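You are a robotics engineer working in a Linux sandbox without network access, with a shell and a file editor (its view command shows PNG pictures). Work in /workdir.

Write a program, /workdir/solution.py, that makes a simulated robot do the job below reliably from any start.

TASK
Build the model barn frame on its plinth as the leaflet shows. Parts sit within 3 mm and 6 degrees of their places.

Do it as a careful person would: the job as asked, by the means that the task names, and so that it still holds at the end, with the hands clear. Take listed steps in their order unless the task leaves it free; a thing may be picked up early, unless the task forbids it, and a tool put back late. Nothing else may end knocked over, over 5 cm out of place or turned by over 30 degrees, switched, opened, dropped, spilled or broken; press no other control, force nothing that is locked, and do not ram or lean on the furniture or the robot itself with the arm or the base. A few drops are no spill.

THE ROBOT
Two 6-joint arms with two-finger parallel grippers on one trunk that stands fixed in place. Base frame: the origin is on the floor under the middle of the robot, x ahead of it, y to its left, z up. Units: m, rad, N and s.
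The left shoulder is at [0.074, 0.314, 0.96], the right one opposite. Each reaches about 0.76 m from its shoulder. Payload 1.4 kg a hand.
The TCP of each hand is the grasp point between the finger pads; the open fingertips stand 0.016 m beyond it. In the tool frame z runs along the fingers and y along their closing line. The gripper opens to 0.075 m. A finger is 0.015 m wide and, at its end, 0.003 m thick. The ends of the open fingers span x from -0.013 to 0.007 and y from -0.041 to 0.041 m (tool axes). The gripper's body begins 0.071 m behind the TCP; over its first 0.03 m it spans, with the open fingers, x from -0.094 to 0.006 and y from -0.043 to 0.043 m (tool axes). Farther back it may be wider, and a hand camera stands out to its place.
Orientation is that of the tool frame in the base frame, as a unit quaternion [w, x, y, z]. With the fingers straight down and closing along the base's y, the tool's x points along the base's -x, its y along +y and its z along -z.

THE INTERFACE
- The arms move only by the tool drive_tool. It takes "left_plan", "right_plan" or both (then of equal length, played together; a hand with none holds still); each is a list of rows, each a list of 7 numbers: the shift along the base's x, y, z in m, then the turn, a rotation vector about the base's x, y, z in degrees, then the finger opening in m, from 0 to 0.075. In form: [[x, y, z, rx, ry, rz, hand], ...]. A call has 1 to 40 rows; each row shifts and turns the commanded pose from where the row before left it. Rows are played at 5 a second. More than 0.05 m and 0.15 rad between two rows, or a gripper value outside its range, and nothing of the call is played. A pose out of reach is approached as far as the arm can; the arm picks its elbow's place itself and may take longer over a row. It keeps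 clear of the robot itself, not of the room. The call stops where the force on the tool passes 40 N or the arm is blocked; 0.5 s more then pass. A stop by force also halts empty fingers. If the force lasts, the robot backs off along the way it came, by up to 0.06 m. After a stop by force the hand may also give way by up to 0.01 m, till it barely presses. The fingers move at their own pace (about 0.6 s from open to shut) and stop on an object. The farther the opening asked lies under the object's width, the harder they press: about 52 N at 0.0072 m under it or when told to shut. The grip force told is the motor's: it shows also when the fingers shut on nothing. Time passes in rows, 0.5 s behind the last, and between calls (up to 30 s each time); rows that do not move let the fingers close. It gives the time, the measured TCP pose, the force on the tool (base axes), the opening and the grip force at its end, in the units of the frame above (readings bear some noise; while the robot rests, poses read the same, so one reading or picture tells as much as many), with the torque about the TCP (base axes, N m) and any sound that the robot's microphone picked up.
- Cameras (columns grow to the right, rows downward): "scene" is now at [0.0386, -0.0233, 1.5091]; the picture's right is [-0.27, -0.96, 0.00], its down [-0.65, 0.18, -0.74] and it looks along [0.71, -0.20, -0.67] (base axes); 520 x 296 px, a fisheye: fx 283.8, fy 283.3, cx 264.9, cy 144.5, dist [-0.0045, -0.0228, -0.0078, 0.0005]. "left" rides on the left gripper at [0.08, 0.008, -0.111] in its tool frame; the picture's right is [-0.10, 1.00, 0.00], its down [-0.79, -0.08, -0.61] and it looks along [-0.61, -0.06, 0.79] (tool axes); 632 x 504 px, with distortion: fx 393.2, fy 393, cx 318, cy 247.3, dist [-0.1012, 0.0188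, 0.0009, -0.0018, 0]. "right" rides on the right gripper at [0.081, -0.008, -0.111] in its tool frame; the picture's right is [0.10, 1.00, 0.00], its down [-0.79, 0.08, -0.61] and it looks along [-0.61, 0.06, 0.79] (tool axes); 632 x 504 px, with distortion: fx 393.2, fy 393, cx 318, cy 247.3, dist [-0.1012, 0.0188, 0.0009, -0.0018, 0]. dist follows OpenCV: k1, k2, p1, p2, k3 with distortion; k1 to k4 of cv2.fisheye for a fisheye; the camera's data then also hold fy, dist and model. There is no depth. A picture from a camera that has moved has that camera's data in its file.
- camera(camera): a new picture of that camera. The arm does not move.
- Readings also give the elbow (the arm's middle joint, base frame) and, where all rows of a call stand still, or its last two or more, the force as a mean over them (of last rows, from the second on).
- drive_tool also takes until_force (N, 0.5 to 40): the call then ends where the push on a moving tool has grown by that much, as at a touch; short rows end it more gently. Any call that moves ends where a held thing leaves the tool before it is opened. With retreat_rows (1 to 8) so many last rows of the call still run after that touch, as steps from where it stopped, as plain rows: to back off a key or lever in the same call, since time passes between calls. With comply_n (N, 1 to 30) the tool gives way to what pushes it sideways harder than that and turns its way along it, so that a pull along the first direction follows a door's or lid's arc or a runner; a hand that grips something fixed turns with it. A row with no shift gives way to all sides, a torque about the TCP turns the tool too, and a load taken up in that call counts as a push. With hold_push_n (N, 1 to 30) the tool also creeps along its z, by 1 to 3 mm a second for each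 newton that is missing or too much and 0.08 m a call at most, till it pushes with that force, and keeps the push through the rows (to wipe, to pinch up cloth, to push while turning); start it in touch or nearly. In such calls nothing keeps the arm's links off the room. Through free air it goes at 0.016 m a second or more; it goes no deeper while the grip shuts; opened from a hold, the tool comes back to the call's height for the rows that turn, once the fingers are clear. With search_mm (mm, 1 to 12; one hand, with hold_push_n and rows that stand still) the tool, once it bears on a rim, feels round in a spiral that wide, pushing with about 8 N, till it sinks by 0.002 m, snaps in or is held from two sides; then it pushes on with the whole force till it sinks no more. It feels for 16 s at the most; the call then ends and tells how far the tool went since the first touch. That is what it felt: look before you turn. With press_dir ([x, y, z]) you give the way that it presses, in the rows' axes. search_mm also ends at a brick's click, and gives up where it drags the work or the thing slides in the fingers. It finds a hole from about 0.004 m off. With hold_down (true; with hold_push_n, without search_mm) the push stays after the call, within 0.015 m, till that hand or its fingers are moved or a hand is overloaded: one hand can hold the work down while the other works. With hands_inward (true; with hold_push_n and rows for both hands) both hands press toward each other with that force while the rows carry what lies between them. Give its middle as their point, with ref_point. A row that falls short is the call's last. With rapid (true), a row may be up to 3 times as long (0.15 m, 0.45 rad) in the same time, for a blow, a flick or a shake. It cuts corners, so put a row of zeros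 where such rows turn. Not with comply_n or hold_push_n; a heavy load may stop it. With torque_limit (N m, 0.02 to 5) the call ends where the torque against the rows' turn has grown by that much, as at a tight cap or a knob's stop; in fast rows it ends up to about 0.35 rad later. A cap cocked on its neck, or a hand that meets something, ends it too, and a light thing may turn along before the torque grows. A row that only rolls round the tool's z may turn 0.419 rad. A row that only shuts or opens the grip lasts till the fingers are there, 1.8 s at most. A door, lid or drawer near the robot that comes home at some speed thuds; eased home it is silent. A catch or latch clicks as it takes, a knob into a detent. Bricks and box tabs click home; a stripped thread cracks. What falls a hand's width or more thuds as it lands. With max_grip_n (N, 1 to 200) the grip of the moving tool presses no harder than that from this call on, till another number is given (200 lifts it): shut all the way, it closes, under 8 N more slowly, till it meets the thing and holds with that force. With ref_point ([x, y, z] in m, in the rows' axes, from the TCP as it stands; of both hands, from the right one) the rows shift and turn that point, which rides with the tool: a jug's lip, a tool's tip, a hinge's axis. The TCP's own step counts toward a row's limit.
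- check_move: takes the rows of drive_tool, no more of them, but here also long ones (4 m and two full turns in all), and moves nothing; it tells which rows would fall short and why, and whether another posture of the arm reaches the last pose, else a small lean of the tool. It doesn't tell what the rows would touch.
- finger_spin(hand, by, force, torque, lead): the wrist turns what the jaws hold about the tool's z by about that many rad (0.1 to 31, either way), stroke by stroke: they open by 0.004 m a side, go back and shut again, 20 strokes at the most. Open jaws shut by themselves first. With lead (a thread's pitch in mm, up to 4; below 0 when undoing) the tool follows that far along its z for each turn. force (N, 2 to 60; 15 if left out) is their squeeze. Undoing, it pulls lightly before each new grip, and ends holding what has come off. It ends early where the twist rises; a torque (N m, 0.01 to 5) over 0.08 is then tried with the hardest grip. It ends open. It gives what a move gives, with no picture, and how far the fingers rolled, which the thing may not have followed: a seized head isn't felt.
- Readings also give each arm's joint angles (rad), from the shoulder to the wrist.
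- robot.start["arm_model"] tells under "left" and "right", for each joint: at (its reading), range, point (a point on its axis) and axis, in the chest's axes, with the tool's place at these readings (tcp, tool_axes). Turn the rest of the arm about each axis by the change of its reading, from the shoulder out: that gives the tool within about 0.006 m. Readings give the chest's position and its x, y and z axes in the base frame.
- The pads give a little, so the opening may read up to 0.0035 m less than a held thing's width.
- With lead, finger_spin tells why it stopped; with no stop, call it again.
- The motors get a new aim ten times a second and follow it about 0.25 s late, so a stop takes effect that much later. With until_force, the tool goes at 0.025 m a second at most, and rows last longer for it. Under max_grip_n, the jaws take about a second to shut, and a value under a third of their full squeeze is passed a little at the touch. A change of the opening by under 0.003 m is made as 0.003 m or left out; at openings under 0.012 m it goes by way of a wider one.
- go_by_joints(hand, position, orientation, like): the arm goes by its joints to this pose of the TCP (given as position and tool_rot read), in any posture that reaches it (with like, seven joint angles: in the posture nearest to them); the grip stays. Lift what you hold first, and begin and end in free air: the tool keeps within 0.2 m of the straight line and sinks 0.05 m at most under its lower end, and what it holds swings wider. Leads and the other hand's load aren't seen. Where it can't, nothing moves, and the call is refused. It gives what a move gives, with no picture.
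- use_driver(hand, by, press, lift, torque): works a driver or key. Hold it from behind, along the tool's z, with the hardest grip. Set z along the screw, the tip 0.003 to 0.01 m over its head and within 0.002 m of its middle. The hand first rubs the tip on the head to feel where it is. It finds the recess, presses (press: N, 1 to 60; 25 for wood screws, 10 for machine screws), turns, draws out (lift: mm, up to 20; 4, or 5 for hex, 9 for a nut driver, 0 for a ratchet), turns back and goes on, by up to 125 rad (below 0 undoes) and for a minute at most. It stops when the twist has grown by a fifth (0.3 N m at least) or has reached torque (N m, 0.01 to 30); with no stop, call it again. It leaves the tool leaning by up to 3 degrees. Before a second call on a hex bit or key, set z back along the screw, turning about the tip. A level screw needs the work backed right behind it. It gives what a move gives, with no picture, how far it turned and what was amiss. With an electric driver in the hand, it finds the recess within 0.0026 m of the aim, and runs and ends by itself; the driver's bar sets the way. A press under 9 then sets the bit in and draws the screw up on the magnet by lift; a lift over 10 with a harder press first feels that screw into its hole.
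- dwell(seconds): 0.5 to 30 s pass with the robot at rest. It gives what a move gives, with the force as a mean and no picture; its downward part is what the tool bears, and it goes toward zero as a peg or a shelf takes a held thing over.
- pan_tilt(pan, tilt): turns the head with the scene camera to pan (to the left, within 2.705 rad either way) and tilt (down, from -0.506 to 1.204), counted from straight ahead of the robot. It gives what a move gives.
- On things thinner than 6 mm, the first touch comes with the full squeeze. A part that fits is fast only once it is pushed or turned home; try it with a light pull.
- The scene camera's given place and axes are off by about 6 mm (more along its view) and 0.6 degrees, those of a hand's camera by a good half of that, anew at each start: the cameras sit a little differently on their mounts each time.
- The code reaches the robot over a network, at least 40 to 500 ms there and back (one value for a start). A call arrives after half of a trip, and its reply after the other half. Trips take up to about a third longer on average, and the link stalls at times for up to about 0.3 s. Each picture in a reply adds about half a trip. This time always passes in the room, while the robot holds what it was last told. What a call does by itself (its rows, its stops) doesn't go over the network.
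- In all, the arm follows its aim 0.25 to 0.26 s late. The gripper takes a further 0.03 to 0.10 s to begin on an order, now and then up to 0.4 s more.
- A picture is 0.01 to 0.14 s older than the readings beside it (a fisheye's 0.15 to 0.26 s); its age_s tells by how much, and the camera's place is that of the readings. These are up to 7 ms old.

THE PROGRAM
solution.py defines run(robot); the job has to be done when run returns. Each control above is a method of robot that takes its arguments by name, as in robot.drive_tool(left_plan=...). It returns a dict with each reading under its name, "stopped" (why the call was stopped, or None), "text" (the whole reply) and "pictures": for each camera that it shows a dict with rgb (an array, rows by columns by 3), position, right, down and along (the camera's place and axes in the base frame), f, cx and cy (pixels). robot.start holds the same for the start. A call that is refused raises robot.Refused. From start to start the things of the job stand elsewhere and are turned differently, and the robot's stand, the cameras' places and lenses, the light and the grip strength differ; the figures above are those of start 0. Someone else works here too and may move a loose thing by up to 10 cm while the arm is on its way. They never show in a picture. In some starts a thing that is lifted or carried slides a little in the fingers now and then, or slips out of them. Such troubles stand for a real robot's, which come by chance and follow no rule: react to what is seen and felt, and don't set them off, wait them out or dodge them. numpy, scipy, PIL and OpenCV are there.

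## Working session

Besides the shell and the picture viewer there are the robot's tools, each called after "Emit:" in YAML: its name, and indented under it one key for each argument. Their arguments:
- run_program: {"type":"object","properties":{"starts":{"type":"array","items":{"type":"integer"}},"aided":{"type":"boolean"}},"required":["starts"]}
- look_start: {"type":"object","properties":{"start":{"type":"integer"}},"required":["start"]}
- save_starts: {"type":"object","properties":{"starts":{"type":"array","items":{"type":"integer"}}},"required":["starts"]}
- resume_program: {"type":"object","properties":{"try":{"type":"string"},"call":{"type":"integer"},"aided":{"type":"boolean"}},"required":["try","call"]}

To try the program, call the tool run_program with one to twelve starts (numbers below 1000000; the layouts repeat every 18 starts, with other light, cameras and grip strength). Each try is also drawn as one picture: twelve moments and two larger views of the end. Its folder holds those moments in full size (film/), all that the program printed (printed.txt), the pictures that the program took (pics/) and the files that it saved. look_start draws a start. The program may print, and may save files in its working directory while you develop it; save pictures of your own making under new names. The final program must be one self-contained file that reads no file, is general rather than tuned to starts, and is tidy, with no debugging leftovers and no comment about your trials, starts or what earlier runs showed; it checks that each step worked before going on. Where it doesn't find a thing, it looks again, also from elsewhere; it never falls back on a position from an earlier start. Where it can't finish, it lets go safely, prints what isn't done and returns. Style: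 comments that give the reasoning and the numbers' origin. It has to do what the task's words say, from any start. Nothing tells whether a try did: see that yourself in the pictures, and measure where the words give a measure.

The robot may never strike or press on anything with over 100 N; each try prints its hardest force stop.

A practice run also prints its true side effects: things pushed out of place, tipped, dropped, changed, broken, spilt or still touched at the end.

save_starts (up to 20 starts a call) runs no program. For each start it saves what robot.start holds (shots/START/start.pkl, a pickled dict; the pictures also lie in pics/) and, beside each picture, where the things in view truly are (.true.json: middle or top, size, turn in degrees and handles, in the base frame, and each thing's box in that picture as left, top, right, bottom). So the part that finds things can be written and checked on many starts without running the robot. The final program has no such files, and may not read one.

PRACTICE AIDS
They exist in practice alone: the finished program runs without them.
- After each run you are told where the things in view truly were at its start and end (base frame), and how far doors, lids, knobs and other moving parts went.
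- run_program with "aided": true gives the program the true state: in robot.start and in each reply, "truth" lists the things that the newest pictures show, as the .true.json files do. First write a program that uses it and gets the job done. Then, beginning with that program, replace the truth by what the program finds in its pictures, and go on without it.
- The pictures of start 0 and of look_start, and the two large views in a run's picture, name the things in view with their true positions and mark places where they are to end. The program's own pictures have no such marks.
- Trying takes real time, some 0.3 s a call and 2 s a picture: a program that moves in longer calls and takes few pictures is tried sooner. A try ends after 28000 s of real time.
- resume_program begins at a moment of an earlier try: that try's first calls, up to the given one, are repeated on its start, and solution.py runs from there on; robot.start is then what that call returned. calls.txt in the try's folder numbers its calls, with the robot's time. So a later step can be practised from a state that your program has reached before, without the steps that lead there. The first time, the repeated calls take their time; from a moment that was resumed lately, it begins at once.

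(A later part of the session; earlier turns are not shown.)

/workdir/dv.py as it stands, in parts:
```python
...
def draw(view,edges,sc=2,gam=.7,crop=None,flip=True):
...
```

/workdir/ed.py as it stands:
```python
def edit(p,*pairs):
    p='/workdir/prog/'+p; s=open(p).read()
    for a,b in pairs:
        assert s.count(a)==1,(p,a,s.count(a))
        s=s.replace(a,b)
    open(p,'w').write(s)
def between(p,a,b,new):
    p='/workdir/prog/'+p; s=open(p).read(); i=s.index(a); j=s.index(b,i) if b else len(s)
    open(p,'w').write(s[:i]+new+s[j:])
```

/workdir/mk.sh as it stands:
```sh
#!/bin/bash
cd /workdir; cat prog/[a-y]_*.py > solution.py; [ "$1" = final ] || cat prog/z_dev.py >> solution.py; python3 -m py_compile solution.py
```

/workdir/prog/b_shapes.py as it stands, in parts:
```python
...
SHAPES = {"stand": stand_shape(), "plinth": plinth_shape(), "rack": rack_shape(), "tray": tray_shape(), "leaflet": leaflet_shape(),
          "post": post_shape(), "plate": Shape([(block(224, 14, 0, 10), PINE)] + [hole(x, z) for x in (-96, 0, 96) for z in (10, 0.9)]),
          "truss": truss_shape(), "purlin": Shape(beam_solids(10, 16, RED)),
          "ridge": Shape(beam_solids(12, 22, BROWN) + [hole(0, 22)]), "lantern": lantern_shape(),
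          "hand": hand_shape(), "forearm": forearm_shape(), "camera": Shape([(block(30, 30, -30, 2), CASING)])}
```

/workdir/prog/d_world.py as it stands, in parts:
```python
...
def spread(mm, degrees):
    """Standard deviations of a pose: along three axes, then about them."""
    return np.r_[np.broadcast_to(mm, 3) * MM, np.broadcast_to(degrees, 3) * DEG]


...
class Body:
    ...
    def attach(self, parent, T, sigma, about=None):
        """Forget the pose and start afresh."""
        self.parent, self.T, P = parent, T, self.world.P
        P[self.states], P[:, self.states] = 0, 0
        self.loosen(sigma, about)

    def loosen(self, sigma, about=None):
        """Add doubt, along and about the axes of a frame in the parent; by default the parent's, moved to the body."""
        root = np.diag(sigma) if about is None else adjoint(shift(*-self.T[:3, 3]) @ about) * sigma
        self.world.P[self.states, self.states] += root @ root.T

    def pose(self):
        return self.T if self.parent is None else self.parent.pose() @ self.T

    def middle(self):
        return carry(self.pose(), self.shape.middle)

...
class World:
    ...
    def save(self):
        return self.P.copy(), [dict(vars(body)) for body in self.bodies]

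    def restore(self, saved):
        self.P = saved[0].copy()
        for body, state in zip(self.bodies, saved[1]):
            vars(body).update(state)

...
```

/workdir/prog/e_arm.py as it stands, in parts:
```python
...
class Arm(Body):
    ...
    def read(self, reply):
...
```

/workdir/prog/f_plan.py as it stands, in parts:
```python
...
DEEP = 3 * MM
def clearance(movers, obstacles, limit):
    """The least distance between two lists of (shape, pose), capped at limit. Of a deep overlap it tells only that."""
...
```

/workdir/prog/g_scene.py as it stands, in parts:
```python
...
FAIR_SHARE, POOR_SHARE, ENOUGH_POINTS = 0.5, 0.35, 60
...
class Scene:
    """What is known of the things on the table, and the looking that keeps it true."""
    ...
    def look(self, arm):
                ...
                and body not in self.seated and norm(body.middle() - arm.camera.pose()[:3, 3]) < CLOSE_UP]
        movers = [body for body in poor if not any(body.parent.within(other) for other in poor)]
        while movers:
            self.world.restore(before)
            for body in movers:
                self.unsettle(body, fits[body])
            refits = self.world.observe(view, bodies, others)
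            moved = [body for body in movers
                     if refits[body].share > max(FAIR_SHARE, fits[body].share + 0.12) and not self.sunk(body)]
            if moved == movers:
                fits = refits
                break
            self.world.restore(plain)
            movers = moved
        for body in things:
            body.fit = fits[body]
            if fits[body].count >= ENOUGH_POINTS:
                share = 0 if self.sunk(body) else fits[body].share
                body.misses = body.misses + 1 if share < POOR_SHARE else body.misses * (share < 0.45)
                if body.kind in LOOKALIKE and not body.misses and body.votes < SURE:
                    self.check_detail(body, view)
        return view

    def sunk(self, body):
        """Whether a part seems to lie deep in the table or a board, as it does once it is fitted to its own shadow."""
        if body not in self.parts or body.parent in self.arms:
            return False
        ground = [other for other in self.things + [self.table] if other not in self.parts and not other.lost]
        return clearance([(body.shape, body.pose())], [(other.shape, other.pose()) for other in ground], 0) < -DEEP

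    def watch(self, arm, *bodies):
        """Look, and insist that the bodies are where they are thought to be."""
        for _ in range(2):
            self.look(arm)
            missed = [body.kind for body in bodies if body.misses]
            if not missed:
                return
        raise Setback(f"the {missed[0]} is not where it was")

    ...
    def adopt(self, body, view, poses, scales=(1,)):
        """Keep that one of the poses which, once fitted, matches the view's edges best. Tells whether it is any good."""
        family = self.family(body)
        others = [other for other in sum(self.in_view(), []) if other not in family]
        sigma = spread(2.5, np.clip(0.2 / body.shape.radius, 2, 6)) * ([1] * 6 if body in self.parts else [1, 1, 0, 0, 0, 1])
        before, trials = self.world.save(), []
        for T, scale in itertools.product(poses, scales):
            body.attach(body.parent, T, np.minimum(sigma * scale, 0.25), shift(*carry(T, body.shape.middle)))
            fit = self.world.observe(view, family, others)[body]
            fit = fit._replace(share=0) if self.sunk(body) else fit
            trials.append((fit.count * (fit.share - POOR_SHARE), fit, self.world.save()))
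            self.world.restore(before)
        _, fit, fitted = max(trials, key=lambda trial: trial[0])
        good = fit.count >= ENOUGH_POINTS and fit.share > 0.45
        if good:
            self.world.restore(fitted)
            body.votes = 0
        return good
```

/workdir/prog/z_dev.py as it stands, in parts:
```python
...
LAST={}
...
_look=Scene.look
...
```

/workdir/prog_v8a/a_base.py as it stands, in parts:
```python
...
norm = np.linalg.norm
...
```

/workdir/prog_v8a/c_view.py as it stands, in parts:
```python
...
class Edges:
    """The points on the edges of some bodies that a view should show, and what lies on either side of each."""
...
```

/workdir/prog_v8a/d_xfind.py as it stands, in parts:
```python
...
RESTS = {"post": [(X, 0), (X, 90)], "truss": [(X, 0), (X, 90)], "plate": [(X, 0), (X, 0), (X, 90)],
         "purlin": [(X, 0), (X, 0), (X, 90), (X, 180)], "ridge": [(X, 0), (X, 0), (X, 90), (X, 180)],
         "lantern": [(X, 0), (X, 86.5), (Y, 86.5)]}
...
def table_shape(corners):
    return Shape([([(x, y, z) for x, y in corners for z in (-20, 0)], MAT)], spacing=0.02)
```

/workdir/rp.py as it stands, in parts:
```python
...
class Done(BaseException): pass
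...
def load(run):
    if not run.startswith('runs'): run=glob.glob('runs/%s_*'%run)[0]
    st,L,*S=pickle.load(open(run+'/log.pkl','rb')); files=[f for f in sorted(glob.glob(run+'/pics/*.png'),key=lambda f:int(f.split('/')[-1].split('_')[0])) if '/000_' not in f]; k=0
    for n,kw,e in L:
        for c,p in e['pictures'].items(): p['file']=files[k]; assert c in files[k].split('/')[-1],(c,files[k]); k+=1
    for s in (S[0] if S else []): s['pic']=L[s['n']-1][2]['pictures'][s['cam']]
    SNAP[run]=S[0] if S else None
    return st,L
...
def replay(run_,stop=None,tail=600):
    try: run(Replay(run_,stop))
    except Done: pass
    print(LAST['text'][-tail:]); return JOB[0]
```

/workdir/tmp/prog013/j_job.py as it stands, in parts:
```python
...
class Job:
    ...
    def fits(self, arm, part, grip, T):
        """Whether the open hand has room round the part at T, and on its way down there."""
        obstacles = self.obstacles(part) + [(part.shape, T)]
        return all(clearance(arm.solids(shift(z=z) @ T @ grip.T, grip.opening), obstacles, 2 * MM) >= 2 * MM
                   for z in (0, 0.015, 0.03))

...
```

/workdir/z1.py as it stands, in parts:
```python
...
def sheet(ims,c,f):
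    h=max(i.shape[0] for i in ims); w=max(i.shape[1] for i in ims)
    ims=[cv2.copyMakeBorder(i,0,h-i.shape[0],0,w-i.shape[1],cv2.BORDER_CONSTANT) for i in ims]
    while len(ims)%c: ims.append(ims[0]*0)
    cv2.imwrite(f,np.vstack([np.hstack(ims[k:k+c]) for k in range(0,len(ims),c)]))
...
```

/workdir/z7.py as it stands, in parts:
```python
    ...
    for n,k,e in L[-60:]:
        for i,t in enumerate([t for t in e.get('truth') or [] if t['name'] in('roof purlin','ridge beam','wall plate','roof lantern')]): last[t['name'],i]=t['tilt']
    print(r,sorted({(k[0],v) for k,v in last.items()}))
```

```bash
cd /workdir; cat > z19.py <<'EOF'
exec(open('rp.py').read())
NM={'wall plate':'plate','roof purlin':'purlin','ridge beam':'ridge'}
VARS=[(((3,3,2),1.5),((5,5,3),(3,3,4))),(((3,3,.5),(.5,.5,1.5)),((5,5,3),(3,3,4))),(((3,3,.5),(.5,.5,1.5)),((5,5,.5),(.5,.5,4))),(((3,3,1),(1,.5,1.5)),((5,5,1),(1,.5,4)))]
def unsettle(self,body,fit,_u=Scene.unsettle):
    if body in self.parts and fit.sides<FAIR_SHARE: body.loosen(spread(*VAR[1]))
    else: _u(self,body,fit)
Scene.unsettle=unsettle
def look2(self,arm):
    global VAR
    VAR=VARS[0]
    if arm.name=='left': return _look(self,arm)
    r=self.robot.camera(camera='right'); tr=REC[0].truth; s0=self.world.save(); self.robot=types.SimpleNamespace(camera=lambda **k:r); out=[]
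    for VAR in VARS:
        w=[]
        for seed in range(4):
            self.world.restore(s0); D=[]
            for b in self.parts:
                if b.kind in NM.values(): b.attach(b.parent,b.T,spread(*VAR[0]))
            _look(self,arm)
            for b in self.parts:
                if b.kind in NM.values() and b.fit.count>60:
                    c=[b.middle()-t['centre'] for t in tr if NM.get(t['name'])==b.kind]
                    if c: D.append((b,min(c,key=norm)*1e3))
            m=np.median([d for b,d in D],0); b,d=max(D,key=lambda x:norm(x[1]-m)); w.append('%4.1f/%2.0f'%(norm(d-m),100*min(b.fit.share for b,d in D)))
        out.append(' '.join(w))
    OUT.append(' | '.join(out)); raise Done()
Scene.look=look2
for r in sorted(glob.glob(sys.argv[2]))[int(sys.argv[1])::2]:
    OUT=[]
    with contextlib.redirect_stdout(io.StringIO()): job=replay(r,30,1)
    print(r[5:9]+r[14:],*OUT,flush=True)
EOF
(python z19.py 0 'runs/02[1-7]_*' > tmp/o0 &  python z19.py 1 'runs/02[1-7]_*' > tmp/o1; wait); cat tmp/o0 tmp/o1 | sort
```

```text
021_100 27.5/57 14.0/59  9.2/41 11.4/55 | 11.0/41 11.0/42 11.7/42 11.0/42 | 10.9/41 11.0/41 11.0/41 10.9/42 | 10.4/41 10.4/42 10.4/41 10.3/41
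021_101  1.7/42  1.6/42  1.6/42  1.6/42 |  1.4/42  1.4/42  1.4/42  1.4/42 |  1.4/41  1.4/42  1.4/42  1.4/42 |  1.3/43  1.3/42  1.3/42  1.3/43
021_102  3.0/45  2.9/44  2.9/44  2.9/44 |  2.8/44  2.9/77  2.8/44  2.8/44 |  2.8/44  2.8/45  2.8/44  2.9/77 |  2.8/44  2.8/44 11.2/32  2.8/44
021_103 13.7/40  1.2/63  1.2/64 12.8/37 |  1.7/64  1.7/64  1.7/64  1.7/65 |  1.7/64  1.7/64  1.7/64  1.7/64 |  1.7/65  1.7/64  1.7/65 11.9/26
021_104
021_105  3.1/51  3.1/51  3.1/52  3.1/52 |  1.2/50  1.2/50  1.2/50  1.2/50 |  1.2/50  1.2/51  1.2/50  1.2/50 |  1.2/51  0.8/66  1.2/51  1.2/51
021_106  6.9/68  6.9/68  6.9/68  6.9/68 |  8.3/61  8.3/61  8.3/61  8.3/60 |  8.3/60  9.4/62  8.3/61  8.3/61 |  7.9/62  7.9/63  7.9/62  7.9/62
021_107  5.9/83  5.9/83  5.3/83  5.3/83 |  5.2/44  5.3/43  6.2/60  5.5/42 |  5.7/43  4.6/59  5.3/44  6.2/58 |  5.7/57  6.2/59  6.0/59  3.3/59
021_108  0.9/78  1.0/78  1.0/78  0.9/79 |  0.9/76  0.9/76  0.9/76  0.9/76 |  0.9/75  0.9/77  0.9/76  0.9/76 |  0.8/75  0.8/75  0.7/75  0.7/76
021_109  1.6/81  1.3/81  1.4/80  1.3/81 |  0.7/81  0.7/81  0.8/81  0.7/81 |  0.7/81  0.8/81  0.7/81  0.8/81 |  0.8/81  0.9/81  0.8/81  1.0/80
023_104  1.5/72  1.3/52  4.5/75  4.0/52 |  0.7/50  0.3/70  0.3/70  0.5/58 |  0.3/70  0.3/70  0.3/70  0.3/70 |  0.6/71  0.6/71  0.7/71  0.7/71
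023_200 12.1/62  1.3/74  1.4/73  1.5/74 |  0.9/74  0.9/73  0.9/73  0.9/74 |  0.9/74  0.9/74  0.9/73  0.9/74 |  0.8/74  0.8/74  0.8/74  0.8/74
023_202  1.8/69  1.9/69  1.9/69  1.9/69 |  0.9/69  0.9/69  0.9/69  0.9/69 |  0.9/69  0.9/69  0.9/69  0.9/69 |  1.2/69  1.2/69  1.2/69  1.2/69
023_208  5.7/46  2.7/63  2.6/59  6.3/59 |  3.8/54  3.6/51  3.5/52  3.6/52 |  3.6/52  3.6/52  3.6/51  3.6/52 |  2.7/57  2.5/56  2.9/58  2.9/58
023_212 14.4/42 14.2/63 13.2/40 13.8/63 | 13.7/58 13.0/51 11.0/31 12.3/61 | 12.0/59 11.4/31 12.9/52 12.8/53 | 12.0/22  8.0/ 3 12.0/33 13.9/59
023_215  7.3/75  7.4/75  7.4/75  7.0/74 |  4.4/48  4.4/47  4.5/49  4.3/61 |  4.5/35  4.5/50  4.3/48  4.4/35 |  4.9/44  3.3/60  4.9/36 12.6/47
023_216  1.4/66  1.5/67  1.5/68  1.5/69 |  0.9/65  0.9/66  0.9/66  0.9/66 |  0.9/65  0.9/66  1.0/66  0.9/66 |  1.1/66  1.1/66  1.2/66  1.1/66
023_218
024_208  1.9/63  1.7/63  1.9/63  1.9/63 |  3.0/55  3.1/55  3.1/55  3.0/55 |  3.0/55  3.0/55  3.1/55  3.1/55 |  2.2/61  2.3/61  2.3/61  2.3/61
024_218  4.1/80  4.2/80  4.2/80  4.2/80 |  2.4/76  2.4/76  2.4/77  2.4/77 |  2.4/77  2.4/76  2.4/76  2.4/76 |  3.2/78  3.2/78  3.2/78  3.2/79
024_301  1.4/76 14.2/67  1.4/75 13.8/67 |  1.3/47  1.4/47  1.3/47  0.9/75 |  1.0/75  0.9/75  0.9/75  1.4/47 |  1.4/47  1.0/75  1.0/75  1.4/47
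024_302  2.2/52  2.4/53 15.4/45  2.3/52 |  1.2/51  1.2/51  1.2/51  1.2/52 |  1.2/51  1.2/52  1.2/51  1.2/52 |  1.2/52  1.3/52  1.2/51  1.3/51
025_303  0.6/53  0.6/53  0.6/54  0.6/54 |  0.5/54  0.5/53  0.5/53  0.5/54 |  0.5/53  0.5/53  0.5/54  0.5/53 |  0.5/54  0.5/53  0.5/54  0.5/53
025_304  6.5/61  6.5/61  6.4/61  6.5/61 |  9.3/58  9.3/58  9.3/58  9.3/58 |  9.3/58  9.3/59  9.3/58  9.3/58 |  8.5/60  8.5/60  8.5/60  8.5/60
025_305  1.9/31  2.0/53  2.0/32  2.0/30 |  4.1/32  4.1/40  4.1/31  3.8/60 |  4.1/31  4.1/31  4.0/30  4.1/30 |  4.3/31  4.3/31  4.3/31  4.3/31
025_306  0.9/73  0.9/72  0.9/73  0.8/73 |  0.9/72  0.9/72  0.9/72  0.9/72 |  0.9/74  0.9/75  0.9/72  0.9/72 |  0.9/72  0.9/72  0.9/72  0.9/72
025_307  2.2/82  2.8/80  2.7/80  2.7/80 |  0.9/82  0.8/82  0.8/82  0.8/83 |  0.8/83  0.8/83  0.9/82  0.9/82 |  1.2/83  1.2/83  1.2/82  1.2/83
026_401  0.8/76  0.7/77  0.8/77  0.7/76 |  0.3/76  0.2/76  0.3/76  0.3/76 |  0.3/76  0.5/76  0.3/76  0.5/76 |  0.4/76  0.4/76  0.4/76  0.4/76
026_402
026_403  2.4/67  2.3/67  2.3/67  2.2/67 |  0.7/67  0.7/67  0.7/67  0.7/67 |  0.7/67  0.7/67  0.9/67  0.7/67 |  1.1/67  1.2/67  1.3/67  1.1/67
026_404  2.0/69  2.0/69  2.0/69  2.0/68 |  4.8/55  5.7/52  4.8/54  4.9/55 |  5.7/54  4.8/53  4.9/52  4.8/54 |  4.5/56  3.8/56  3.8/55  3.7/54
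026_405  1.1/72  1.2/72  1.1/71  1.1/72 |  0.4/71  0.4/72  0.5/72  0.4/72 |  0.5/72  0.4/71  0.4/72  0.4/72 |  0.8/72  0.8/72  0.8/72  0.8/72
026_406  3.7/50  3.4/50  5.0/52  5.4/52 |  0.6/58  0.6/58  0.6/58  0.6/58 |  9.9/43 10.0/43 10.0/43 10.0/42 |  8.2/46  8.3/46  8.3/46  8.3/46
027_407  1.8/41  1.7/41  1.8/41  1.7/41 |  1.9/41  1.9/41  1.9/41  1.9/41 |  1.9/41  1.9/40  1.9/41  1.9/41 |  1.7/41  1.7/41  1.7/41  1.7/42
027_408  1.5/40  1.5/40  1.5/40  1.5/40 |  1.5/41 11.4/18  1.5/41  1.4/40 |  1.4/40  1.5/40  1.4/40  1.4/40 |  1.4/40  1.4/40  1.4/40  1.4/40
027_409  3.4/64  3.4/64  3.6/65  3.4/63 |  0.9/63  0.9/63  0.9/63  0.9/63 |  0.9/63  0.9/63  0.9/63  0.9/63 |  1.0/63  1.0/63  1.0/63  1.0/63
027_410  2.1/81  2.1/78  2.1/82  2.2/79 |  0.7/78  1.6/44  0.6/78  1.5/44 |  0.6/78  0.7/78  0.7/78  0.7/78 |  1.1/78  1.2/78  1.2/78  1.2/78
```

```bash
cd /workdir; cat > z20.py <<'EOF'
exec(open('z19.py').read().split('def look2')[0])
ims=[]
def look2(self,arm):
    global VAR
    VAR=VARS[2]
    if arm.name=='left': return _look(self,arm)
    for b in self.parts:
        if b.kind in NM.values(): b.attach(b.parent,b.T,spread(*VAR[0]))
    v=_look(self,arm); tr=REC[0].truth
    for b in self.parts:
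        if b.kind in NM.values() and b.fit.count>60:
            c=[b.middle()-t['centre'] for t in tr if NM.get(t['name'])==b.kind]
            if c: OUT.append('%s %s %.2f/%d'%(b.kind,min(c,key=norm)*1e3,b.fit.share,b.fit.ends))
    ims.append(draw(v,Edges(v,LAST['bodies'],LAST['scenery']),2,crop=(60,120,580,504)))
    raise Done()
Scene.look=look2
for r in sys.argv[1:]:
    OUT=[]
    with contextlib.redirect_stdout(io.StringIO()): job=replay('runs/'+r,30,1)
    print(r,*OUT,sep='\n   ',flush=True)
sheet(ims,2)
EOF
python z20.py 021_start100 021_start106 023_start212 025_start304
```

```text
021_start100
   purlin [-1.3  0.2 -0.4] 0.77/19
   purlin [-0.1 -1.1 -0.4] 0.41/7
   ridge [-7.8  1.4  8.4] 0.61/8
   plate [-1.   0.1 -0.2] 0.88/43
   plate [-1.2  0.1 -0.2] 0.88/45
021_start106
   purlin [ 3.1  2.3 -0.8] 0.78/15
   purlin [ 2.   2.5 -0.8] 0.85/15
   ridge [ 4.   2.3 -0.7] 0.71/2
   plate [ 0.7  2.3 -0.5] 0.90/42
   plate [ 0.4  2.4 -0.6] 0.92/43
023_start212
   purlin [ 2.3  1.7 -0.6] 0.79/9
   purlin [ 1.7  1.6 -0.5] 0.65/7
   ridge [ 2.1  1.5 -0.6] 0.72/8
   plate [ 1.6  1.7 -0.3] 0.86/47
   plate [ 1.6  1.7 -0.4] 0.87/44
025_start304
   purlin [ 5.3  3.7 -1.1] 0.78/12
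   purlin [ 4.3  3.7 -0.9] 0.83/28
   ridge [-2.2  5.4  6.9] 0.57/5
   plate [ 3.   3.5 -0.7] 0.89/43
   plate [ 2.8  3.6 -0.9] 0.91/36
```

View /workdir/tmp/a.png

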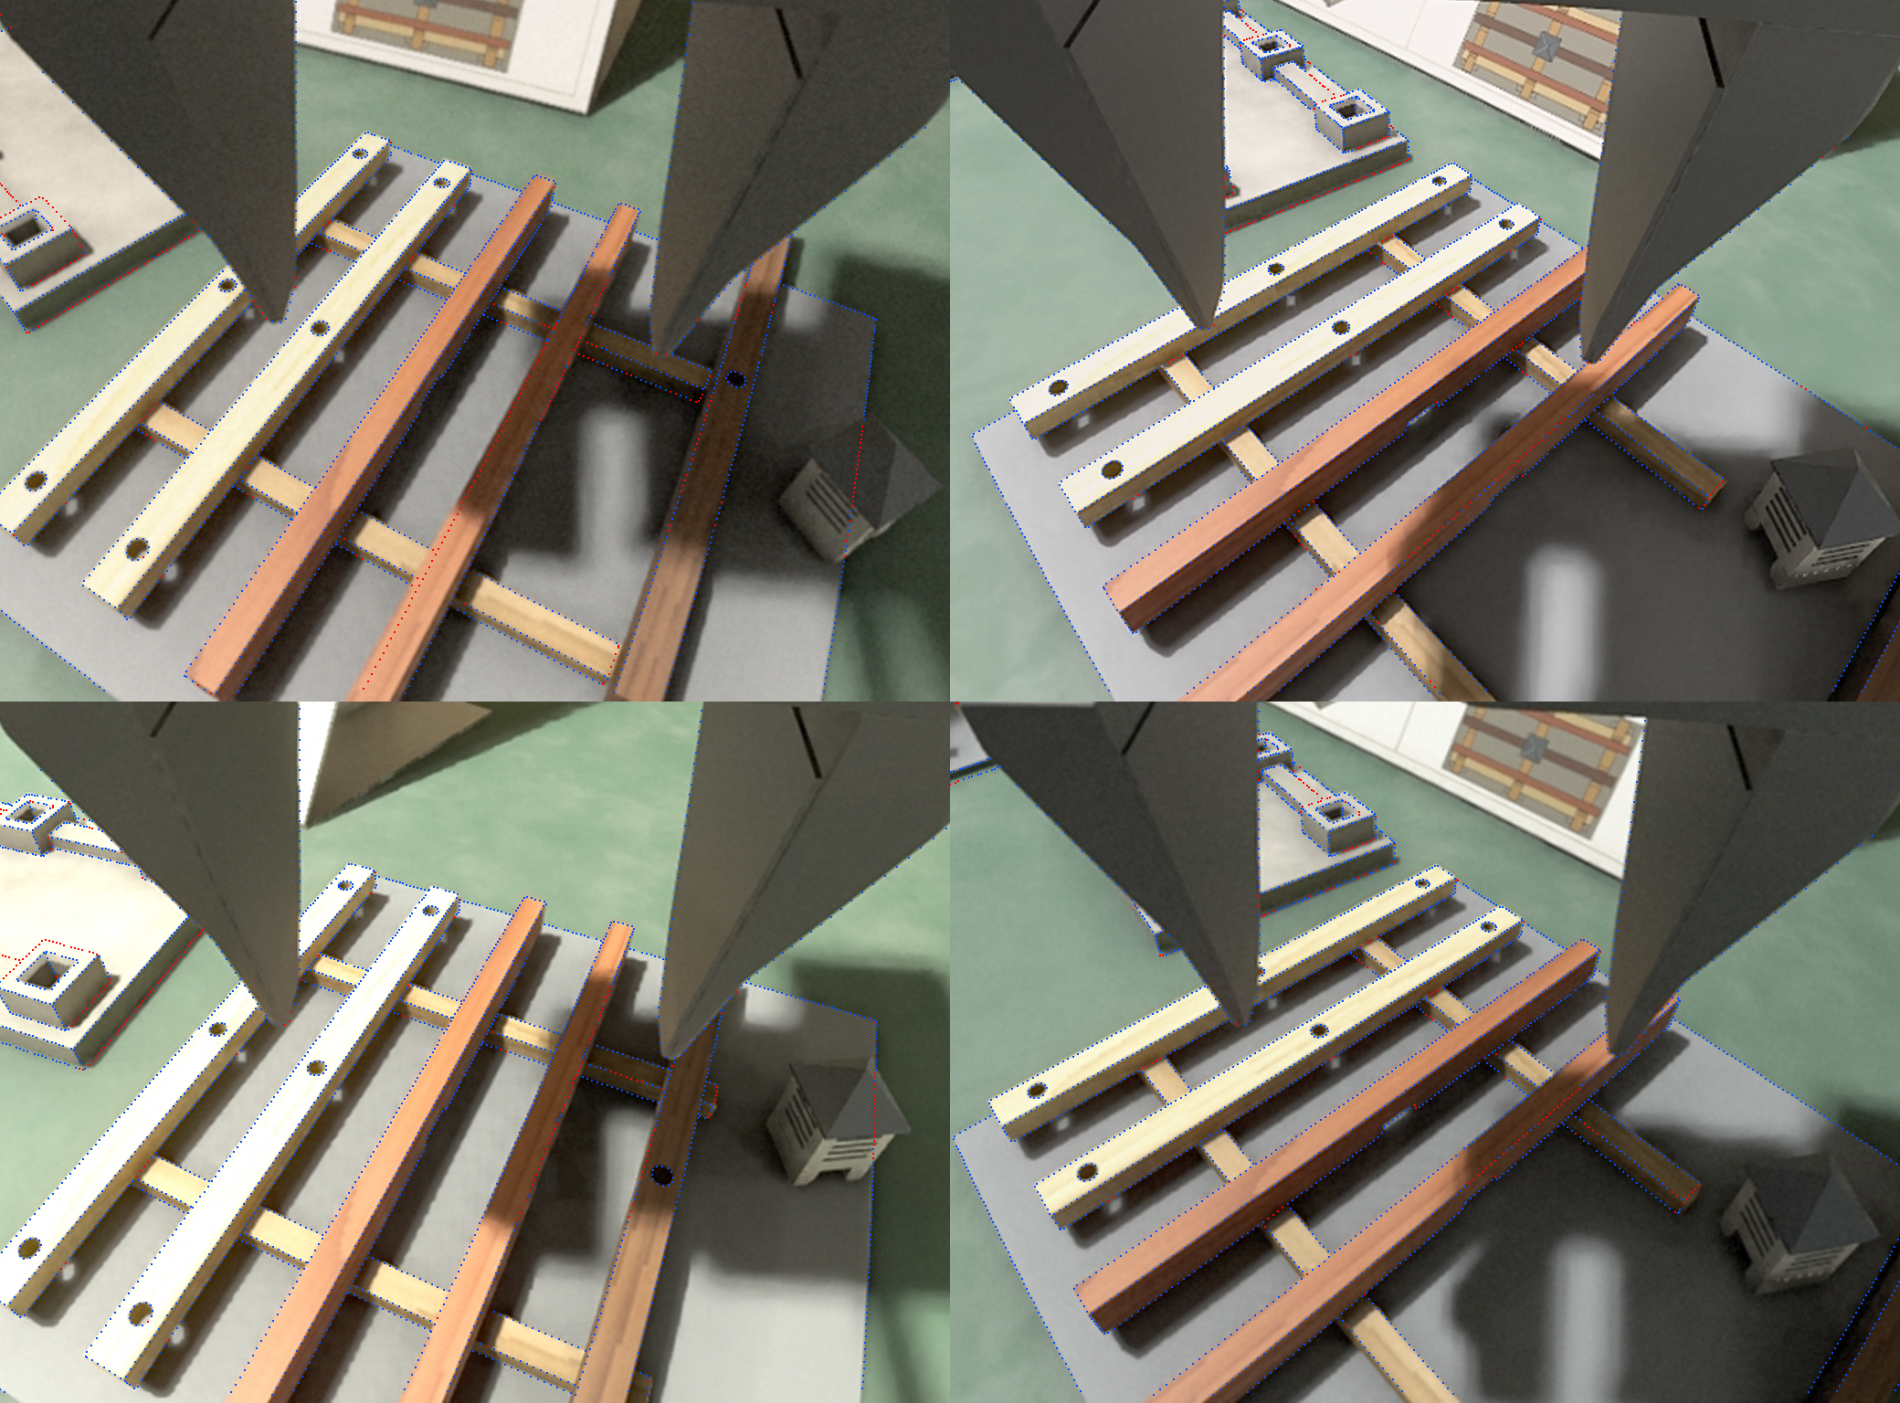

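```bash
cd /workdir; cat > z21.py <<'EOF'
exec(open('rp.py').read())
tab=table_shape([(x, y) for x in (100, 2000) for y in (-800, 800)])
for r in sorted(glob.glob(sys.argv[2]))[int(sys.argv[1])::2]:
    st,L,S=pickle.load(open(r+'/log.pkl','rb')); out=[]; D=[]
    for s in S[::1]:
        al=[(k,SHAPES.get(k,tab),T,p,f) for k,T,p,f in s['things'] if k in('tray','rack','plinth','table') or k in RESTS]
        for i,(k,sh,T,p,f) in enumerate(al):
            if k in RESTS and p in('table','group') and f[0]>=60:
                c=clearance([(sh,T)],[(a[1],a[2]) for j,a in enumerate(al) if j!=i],0.006)*1e3; D.append(c)
                if c>2: out.append('%d%s%.1f/%.2f'%(s['n'],k[:2],c,f[1]))
    print(r[5:],np.percentile(D,[90,99]),len(out),*out[:9])
EOF
(python z21.py 0 'runs/02[1-7]_*' > tmp/o0 &  python z21.py 1 'runs/02[1-7]_*' > tmp/o1; wait); cat tmp/o0 tmp/o1 | sort
```

```text
021_start100 [0.4 6. ] 21 43pu5.5/0.55 81pu2.8/0.51 119pu5.1/0.60 122pu5.6/0.53 125pu5.6/0.58 128pu5.4/0.66 131pu5.5/0.54 133pu5.4/0.59 135pu5.4/0.59
021_start101 [0.4 0.8] 0
021_start102 [0.3 0.5] 0
021_start103 [0.2 0.3] 0
021_start105 [0.2 0.7] 1 9ri2.9/0.70
021_start107 [0.4 0.7] 0
021_start109 [0.3 1.1] 0
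023_start200 [0.2 0.8] 0
023_start208 [0.1 0.2] 0
023_start215 [0.1 0.5] 1 9ri3.6/0.68
023_start218 [-0.  0.] 0
024_start218 [6. 6.] 173 9pu2.3/0.70 9pl5.0/0.90 12pu3.1/0.37 12pu5.9/0.74 12pl6.0/0.85 16pu2.8/0.78 16pu6.0/0.81 16pl6.0/0.92 18pu2.5/0.81
024_start302 [0.3 0.4] 1 9ri2.6/0.75
025_start304 [0.3 0.4] 0
025_start306 [0.2 0.3] 0
026_start401 [0.3 0.4] 0
026_start403 [0.2 2.6] 7 282po2.5/0.72 285po2.6/0.78 288po2.6/0.75 290po2.6/0.73 294po2.6/0.78 297po2.7/0.74 299po2.7/0.72
026_start405 [0.5 1.8] 5 135po2.0/0.72 296pu3.0/0.80 310pu2.8/0.76 318pu2.7/0.62 592pl2.5/0.66
027_start407 [0.3 0.8] 0
027_start409 [0.3 0.5] 1 9ri2.7/0.65Traceback (most recent call last):
  File "/workdir/z21.py", line 11, in <module>
    print(r[5:],np.percentile(D,[90,99]),len(out),*out[:9])
                ~~~~~~~~~~~~~^^^^^^^^^^^
    return _quantile_unchecked(
        a, q, axis, out, overwrite_input, method, keepdims, weights)
    return _ureduce(a,
                    func=_quantile_ureduce_func,
    ...<5 lines>...
                    overwrite_input=overwrite_input,
                    method=method)
    r = func(a, **kwargs)
    result = _quantile(arr,
                       quantiles=q,
    ...<2 lines>...
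                       out=out,
                       weights=wgt)
    slices_having_nans = np.isnan(arr[-1, ...])
                                  ~~~^^^^^^^^^
IndexError: index -1 is out of bounds for axis 0 with size 0
```

```bash
cd /workdir; head -40 runs/024_start218/log.txt | cut -c1-200; python ov.py runs/024_start218 -c 2 9 12 16 18
```

```text
adopt leaflet True [759.8 167.3 740. ] yaw 4 up [-0. -0.  1.] (0.8s)
adopt leaflet True [759.9 168.1 740. ] yaw 4 up [-0. -0.  1.] (0.0s)
guess tray [ 543.3 -174.7  740. ] yaw 88 up [0. 0. 1.] (0.5s)
guess plinth [633.6 113.1 740. ] yaw 95 up [ 0. -0.  1.] (0.5s)
guess rack [572.3 373.4 740. ] yaw -1 up [-0.  0.  1.] (0.5s)
guess purlin [ 521.2 -138.5  748. ] yaw 177 up [ 0. -0.  1.] (0.5s)
guess purlin [ 546.7 -195.3  748. ] yaw -4 up [-0.  0.  1.] (0.5s)
guess ridge [ 529.  -233.4  757. ] yaw 176 up [ 0. -0.  1.] (0.5s)
guess plate [ 539.5 -108.1  757. ] yaw 176 up [ 0. -0.  1.] (0.6s)
guess plate [559.8 -67.7 748.1] yaw 176 up [ 0. -0.  1.] (0.5s)
  6 l  inspe d[-0.3  5.  -1. ] low 
  9 r  inspe d[1.6 3.1 1.8] vp21 vp20 vr18 low tray:504/0.38
 12 l  inspe d[ 1.3  3.7 -1. ] vp21 vp20 low purl:78/0.37
 16 r  inspe d[ 0.1 -0.6 -1.4] vp39 vr31 low 
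guess lantern [ 556.1 -309.4  753.2] yaw -119 up [-1.  -0.   0.1] (0.9s)
adopt lantern False [ 556.1 -309.4  753.2] yaw -119 up [-1.  -0.   0.1] (0.3s)
 18 r  inspe d[0.1 1.5 1.3] low 
guess lantern [ 556.2 -310.   753. ] yaw 3 up [-0.   1.   0.1] (1.3s)
adopt lantern True [ 557.5 -312.7  753.3] yaw -4 up [0. 1. 0.] (0.5s)
 20 r  inspe d[1.1 1.1 1.9] vl14 low 
verified lantern [ 556.9 -313.2  753.6] yaw -4 up [0.  1.  0.1] (6.4s)
DRAG from [616.  116.2 739.9] yaw 96 up [0. 0. 1.] plinth left cost 44.6 pitch 30 open 16/16 to [440.  112.5 739.9] yaw 88 up [-0. -0.  1.] STOP (1.1s)
 23 l  reach d[-1.1 -1.1 -0.5] err[-1.6 -1.7 51. ][-0.1  0.   0. ] plinth:1554/0.59 low 
 26 l  reach d[-1.7 -2.7 -0.1] err[-0.4 -1.9 12.5][ 0.2 -0.1 -0.2] plinth:1408/0.57 low 
 28 l  reach d[ 0.2 -0.9  0.2] err[ 0.1  0.5 -0.2][-0.   0.2 -0. ] plinth:1297/0.55 low 
 46 l  drag  d[-0.5 -1.5 -1.1] low purl:102/0.31
DRAG from [444.3 113.9 740. ] yaw 88 up [-0.  0.  1.] none (1.1s)
LEG post left cost 11.3 pitch 20 open 16/16 to [489.6  16.6 754. ] yaw -2 up [-0. -0.  1.]  (0.1s)
 48 l  reach d[-0.  -0.2  0.5] err[ 0.2  0.8 91.7][-0.1 -0.4  0.3] post:102/0.64 low 
 51 l  reach d[ 0.4 -0.3  0.9] err[ 0.9 -0.2 47.4][ 0.   0.1 -0. ] post:133/0.71 low 
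 53 l  reach d[ 0.2 -0.   0.3] err[ 0.   0.1 -0.4][ 0.1 -0.  -0. ] post:145/0.69 low 
 56 l  pick  d[-0.1 -0.7 -0.6] slip[-1.3 -0.  -0.1][ 0.  -0.5  0.1] post:155/0.74 low 
 58 l  put   d[ 1.   1.6 -0.5] err[ 0.5 -2.6 53.7][ 0.3 -0.3 -0.5] slip[-0.1  0.   0.2][-0.  0.  0.] post:161/0.74 low tray:317/0.39
 61 l  put   d[-0.1 -0.3  0. ] err[-0.4 -0.9 23.1][-0.3 -0.  -0. ] slip[-0.  -0.   0.1][0.  0.1 0. ] post:159/0.77 low tray:312/0.39
 63 lP put   d[0.5 0.4 0.6] err[-0.5 -0.4 -0.1][-0.3  0.5 -0.1] roof[0. 0. 0.] slip[ 0.6 -0.1 -0.2][ 0.   0.5 -0. ] post:140/0.74 low tray:306/0.39
 66 l  put   d[-0.   0.7 -0.9] SET[-0.3  0.  -0.1][0.  0.2 0.1] post:135/0.76 low tray:328/0.37
LEG post left cost 10.8 pitch 10 open 16/16 to [491.9 112.7 754. ] yaw -2 up [-0. -0.  1.]  (0.1s)
 68 l  reach d[ 0.2 -1.3  0.1] err[ 0.4  1.6 87.6][-0.2 -0.2  0.2] post:100/0.64 low 
 71 l  reach d[-0.3  0.4  0.1] err[ 0.2 -0.3 47.8][0.2 0.  0.4] post:121/0.70 low 
 73 l  reach d[0.1 0.6 0.2] err[-0.5  1.1  0. ][-0.3  0.  -0. ] post:139/0.72 low post:95/0.44
```

View /workdir/tmp/a.png

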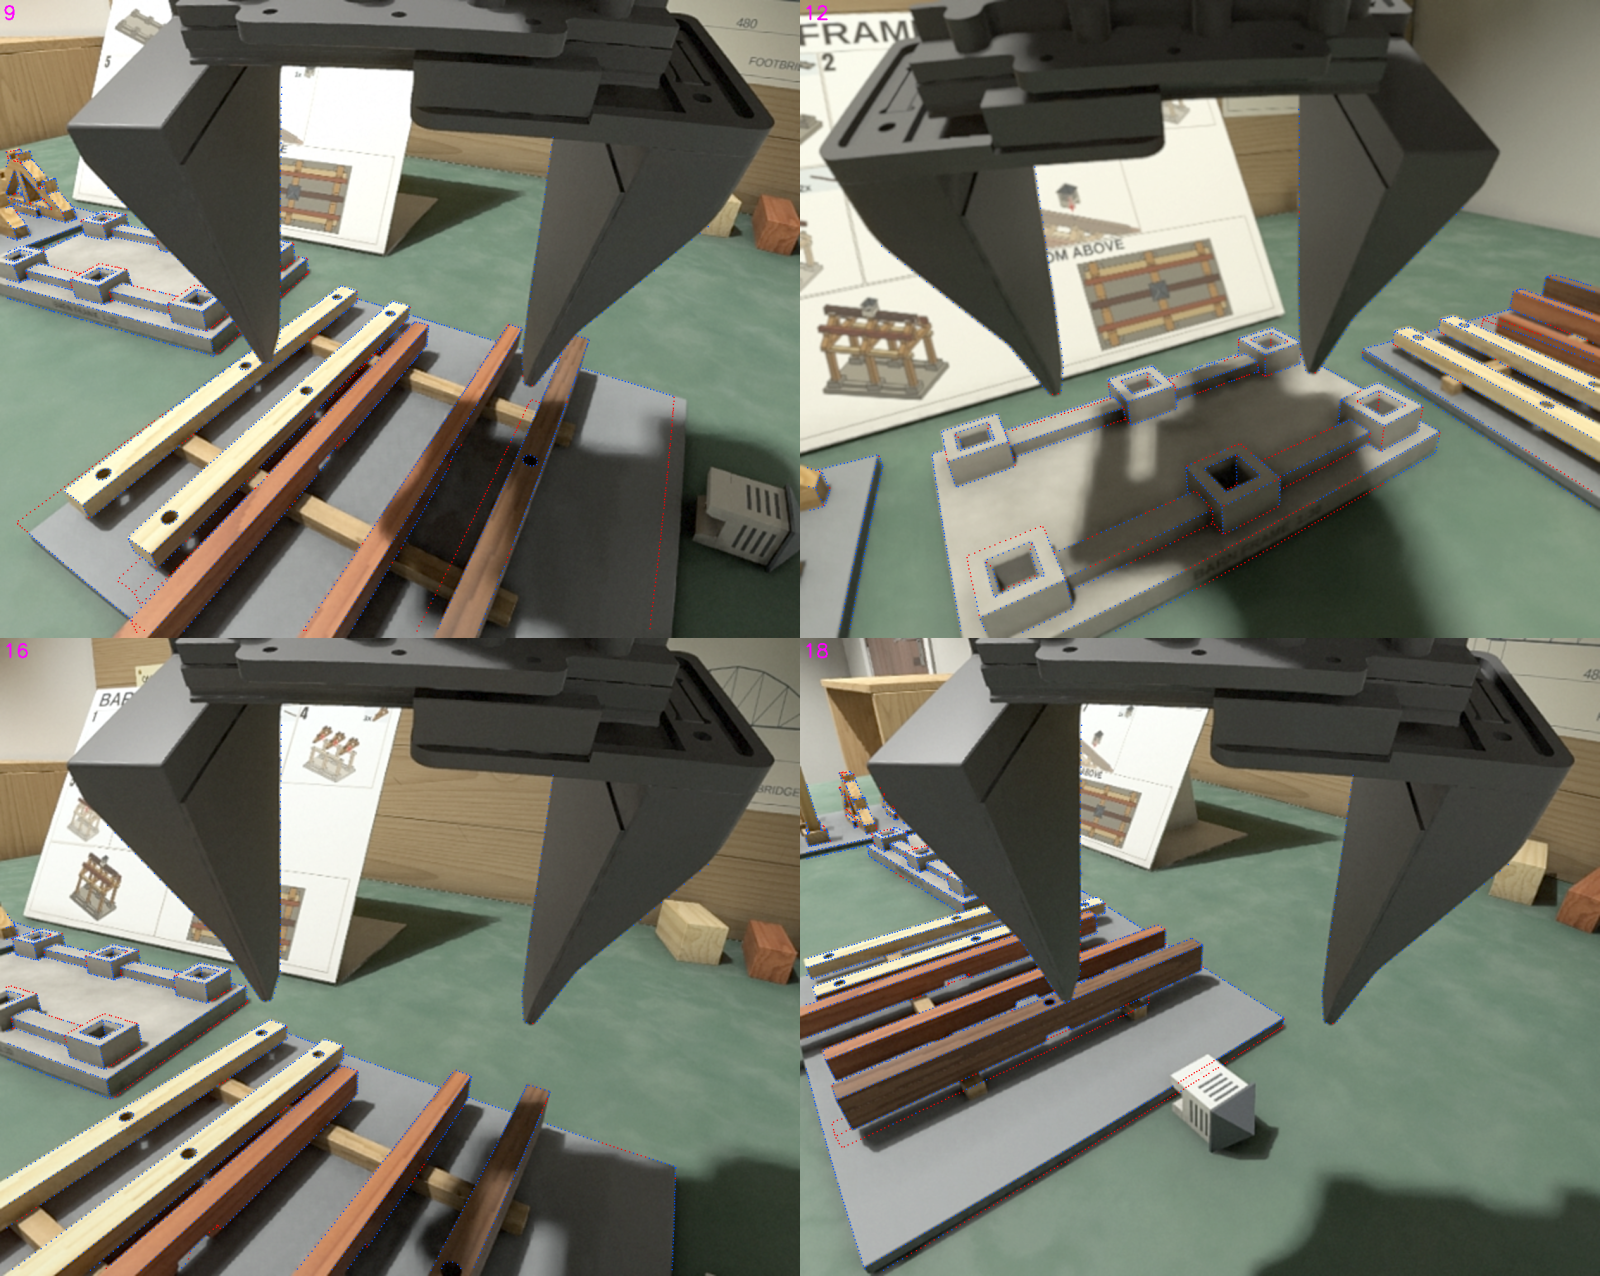

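```bash
cd /workdir; cat > /tmp/e.py <<'EOF'
exec(open('ed.py').read())
edit('g_scene.py',
('''                share = 0 if self.sunk(body) else fits[body].share
                body.misses = body.misses + 1 if share < POOR_SHARE else body.misses * (share < 0.45)
''','''                share = fits[body].share
                body.misses = body.misses + 1 if share < POOR_SHARE else body.misses * (share < 0.45)
'''),
('''            fit = fit._replace(share=0) if self.sunk(body) else fit
''',''),
("and not self.sunk(body)]","and self.supported(body)]"))
between('g_scene.py','    def sunk(self, body):','    def watch(','''    def supported(self, body):
        """Whether a part neither floats nor lies deep in the table or a board, as it does when fitted to its shadow."""
        def gap(others):
            return clearance([(body.shape, body.pose())], [(other.shape, other.pose()) for other in others], DEEP)

        others = [other for other in self.things + [self.table] if other is not body]
        ground = [other for other in others if other not in self.parts and not other.lost]
        return body not in self.parts or body.parent in self.arms or (gap(others) < DEEP and gap(ground) > -DEEP)

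''')
EOF
python /tmp/e.py; ./mk.sh; sed -i 's/^VARS=.*/VARS=[(((3,3,2),1.5),((5,5,3),(3,3,4))),(((3,3,1.5),(1.5,.7,1.5)),((5,5,3),(3,1.5,4))),(((3,3,1),(1,.5,1.5)),((5,5,3),(3,1.5,4)))]/' z19.py
(python z19.py 0 'runs/02[1-7]_*' > tmp/o0 &  python z19.py 1 'runs/02[1-7]_*' > tmp/o1; wait); cat tmp/o0 tmp/o1 | sort | awk '{m=0; for(i=2;i<=NF;i++){split($i,a,"/"); if(a[1]+0>3.5)m=1}; if(m)print}'; python w1.py 0 'runs/024_start218'
```

```text
021_100 28.4/42 29.6/43 12.7/57 29.8/44 |  9.7/41  9.7/41  9.7/41  9.7/41 | 11.4/42 12.7/43 10.4/41 10.5/42
021_102  2.6/44  2.5/43  2.7/77  2.7/77 |  2.6/44  2.5/44  2.5/44 11.9/29 |  2.6/44  2.6/44  2.6/44  2.6/44
021_103  3.0/62 12.0/38  1.6/64 12.3/40 |  1.2/64  1.3/65  1.2/64 14.6/38 | 11.8/34  1.5/65  1.5/65  1.5/65
021_106  7.6/67  7.6/68  7.6/68  7.6/67 |  8.3/67  8.3/66  8.3/67  8.3/67 |  9.0/64  9.1/64  9.0/64  9.0/64
023_104  4.2/54  1.7/72  1.5/72  3.6/54 |  0.5/71  1.6/53  1.6/52  1.5/52 |  0.3/71  0.3/71  0.3/71  0.3/71
023_200  2.8/41  2.3/73 15.9/68  2.6/74 |  3.0/74  3.9/74  2.0/74  2.8/73 |  1.7/74  3.9/74  1.6/73  1.6/74
023_208  7.9/43  3.4/60  5.4/51  4.2/60 |  2.1/58  2.3/58  2.2/58  2.2/58 |  5.6/46  2.0/65  1.9/65  1.7/63
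023_215  8.2/67  8.5/68  7.9/72  7.8/69 |  6.8/48  7.2/48  7.0/47  7.0/48 |  7.0/48  6.8/48  7.2/49  6.2/48
024_208  6.8/44  4.1/44  3.2/56  3.2/56 |  3.1/56  3.8/55  5.9/53  5.4/52 |  5.0/52  5.6/53  5.2/52  2.0/62
025_305  2.8/56  3.1/30  3.0/30  2.9/31 |  2.0/31  2.0/31  1.8/31  1.9/30 |  4.3/31  4.3/31  4.3/31  4.3/31
025_307 13.9/61 14.1/60  2.4/80  0.7/83 |  0.8/82  0.8/82  0.7/82  0.8/82 |  0.7/83  0.7/82  0.7/83  0.7/83
026_401  0.6/77 24.4/69  0.7/76  0.6/76 |  0.5/76  0.5/77  0.5/77  0.5/76 |  0.3/76  0.3/76  0.4/76  0.4/76
026_404  1.0/68  1.0/68  1.0/68  1.0/68 |  0.9/64  2.4/55  1.9/55  1.3/62 |  3.8/56  3.7/54  3.8/54  3.8/55
026_406  4.0/50  4.1/50  4.1/50  5.4/50 |  7.4/49  7.3/49  7.3/49  7.3/49 |  1.7/58  8.9/45  1.7/58  1.7/58
027_408  2.1/40  2.1/41  2.1/40 13.6/47 |  1.9/40 11.5/28  1.9/40  1.9/40 |  1.6/41  1.6/40  1.6/40  1.6/40
[759.9 168.1   0. ] yaw 4 up [-0. -0.  1.] 0.77 0.0 024_start218  plin 17 purl 20 purl 26 ridg 11 plat 13 plat 27 lant 177 up 1.0 5s
```

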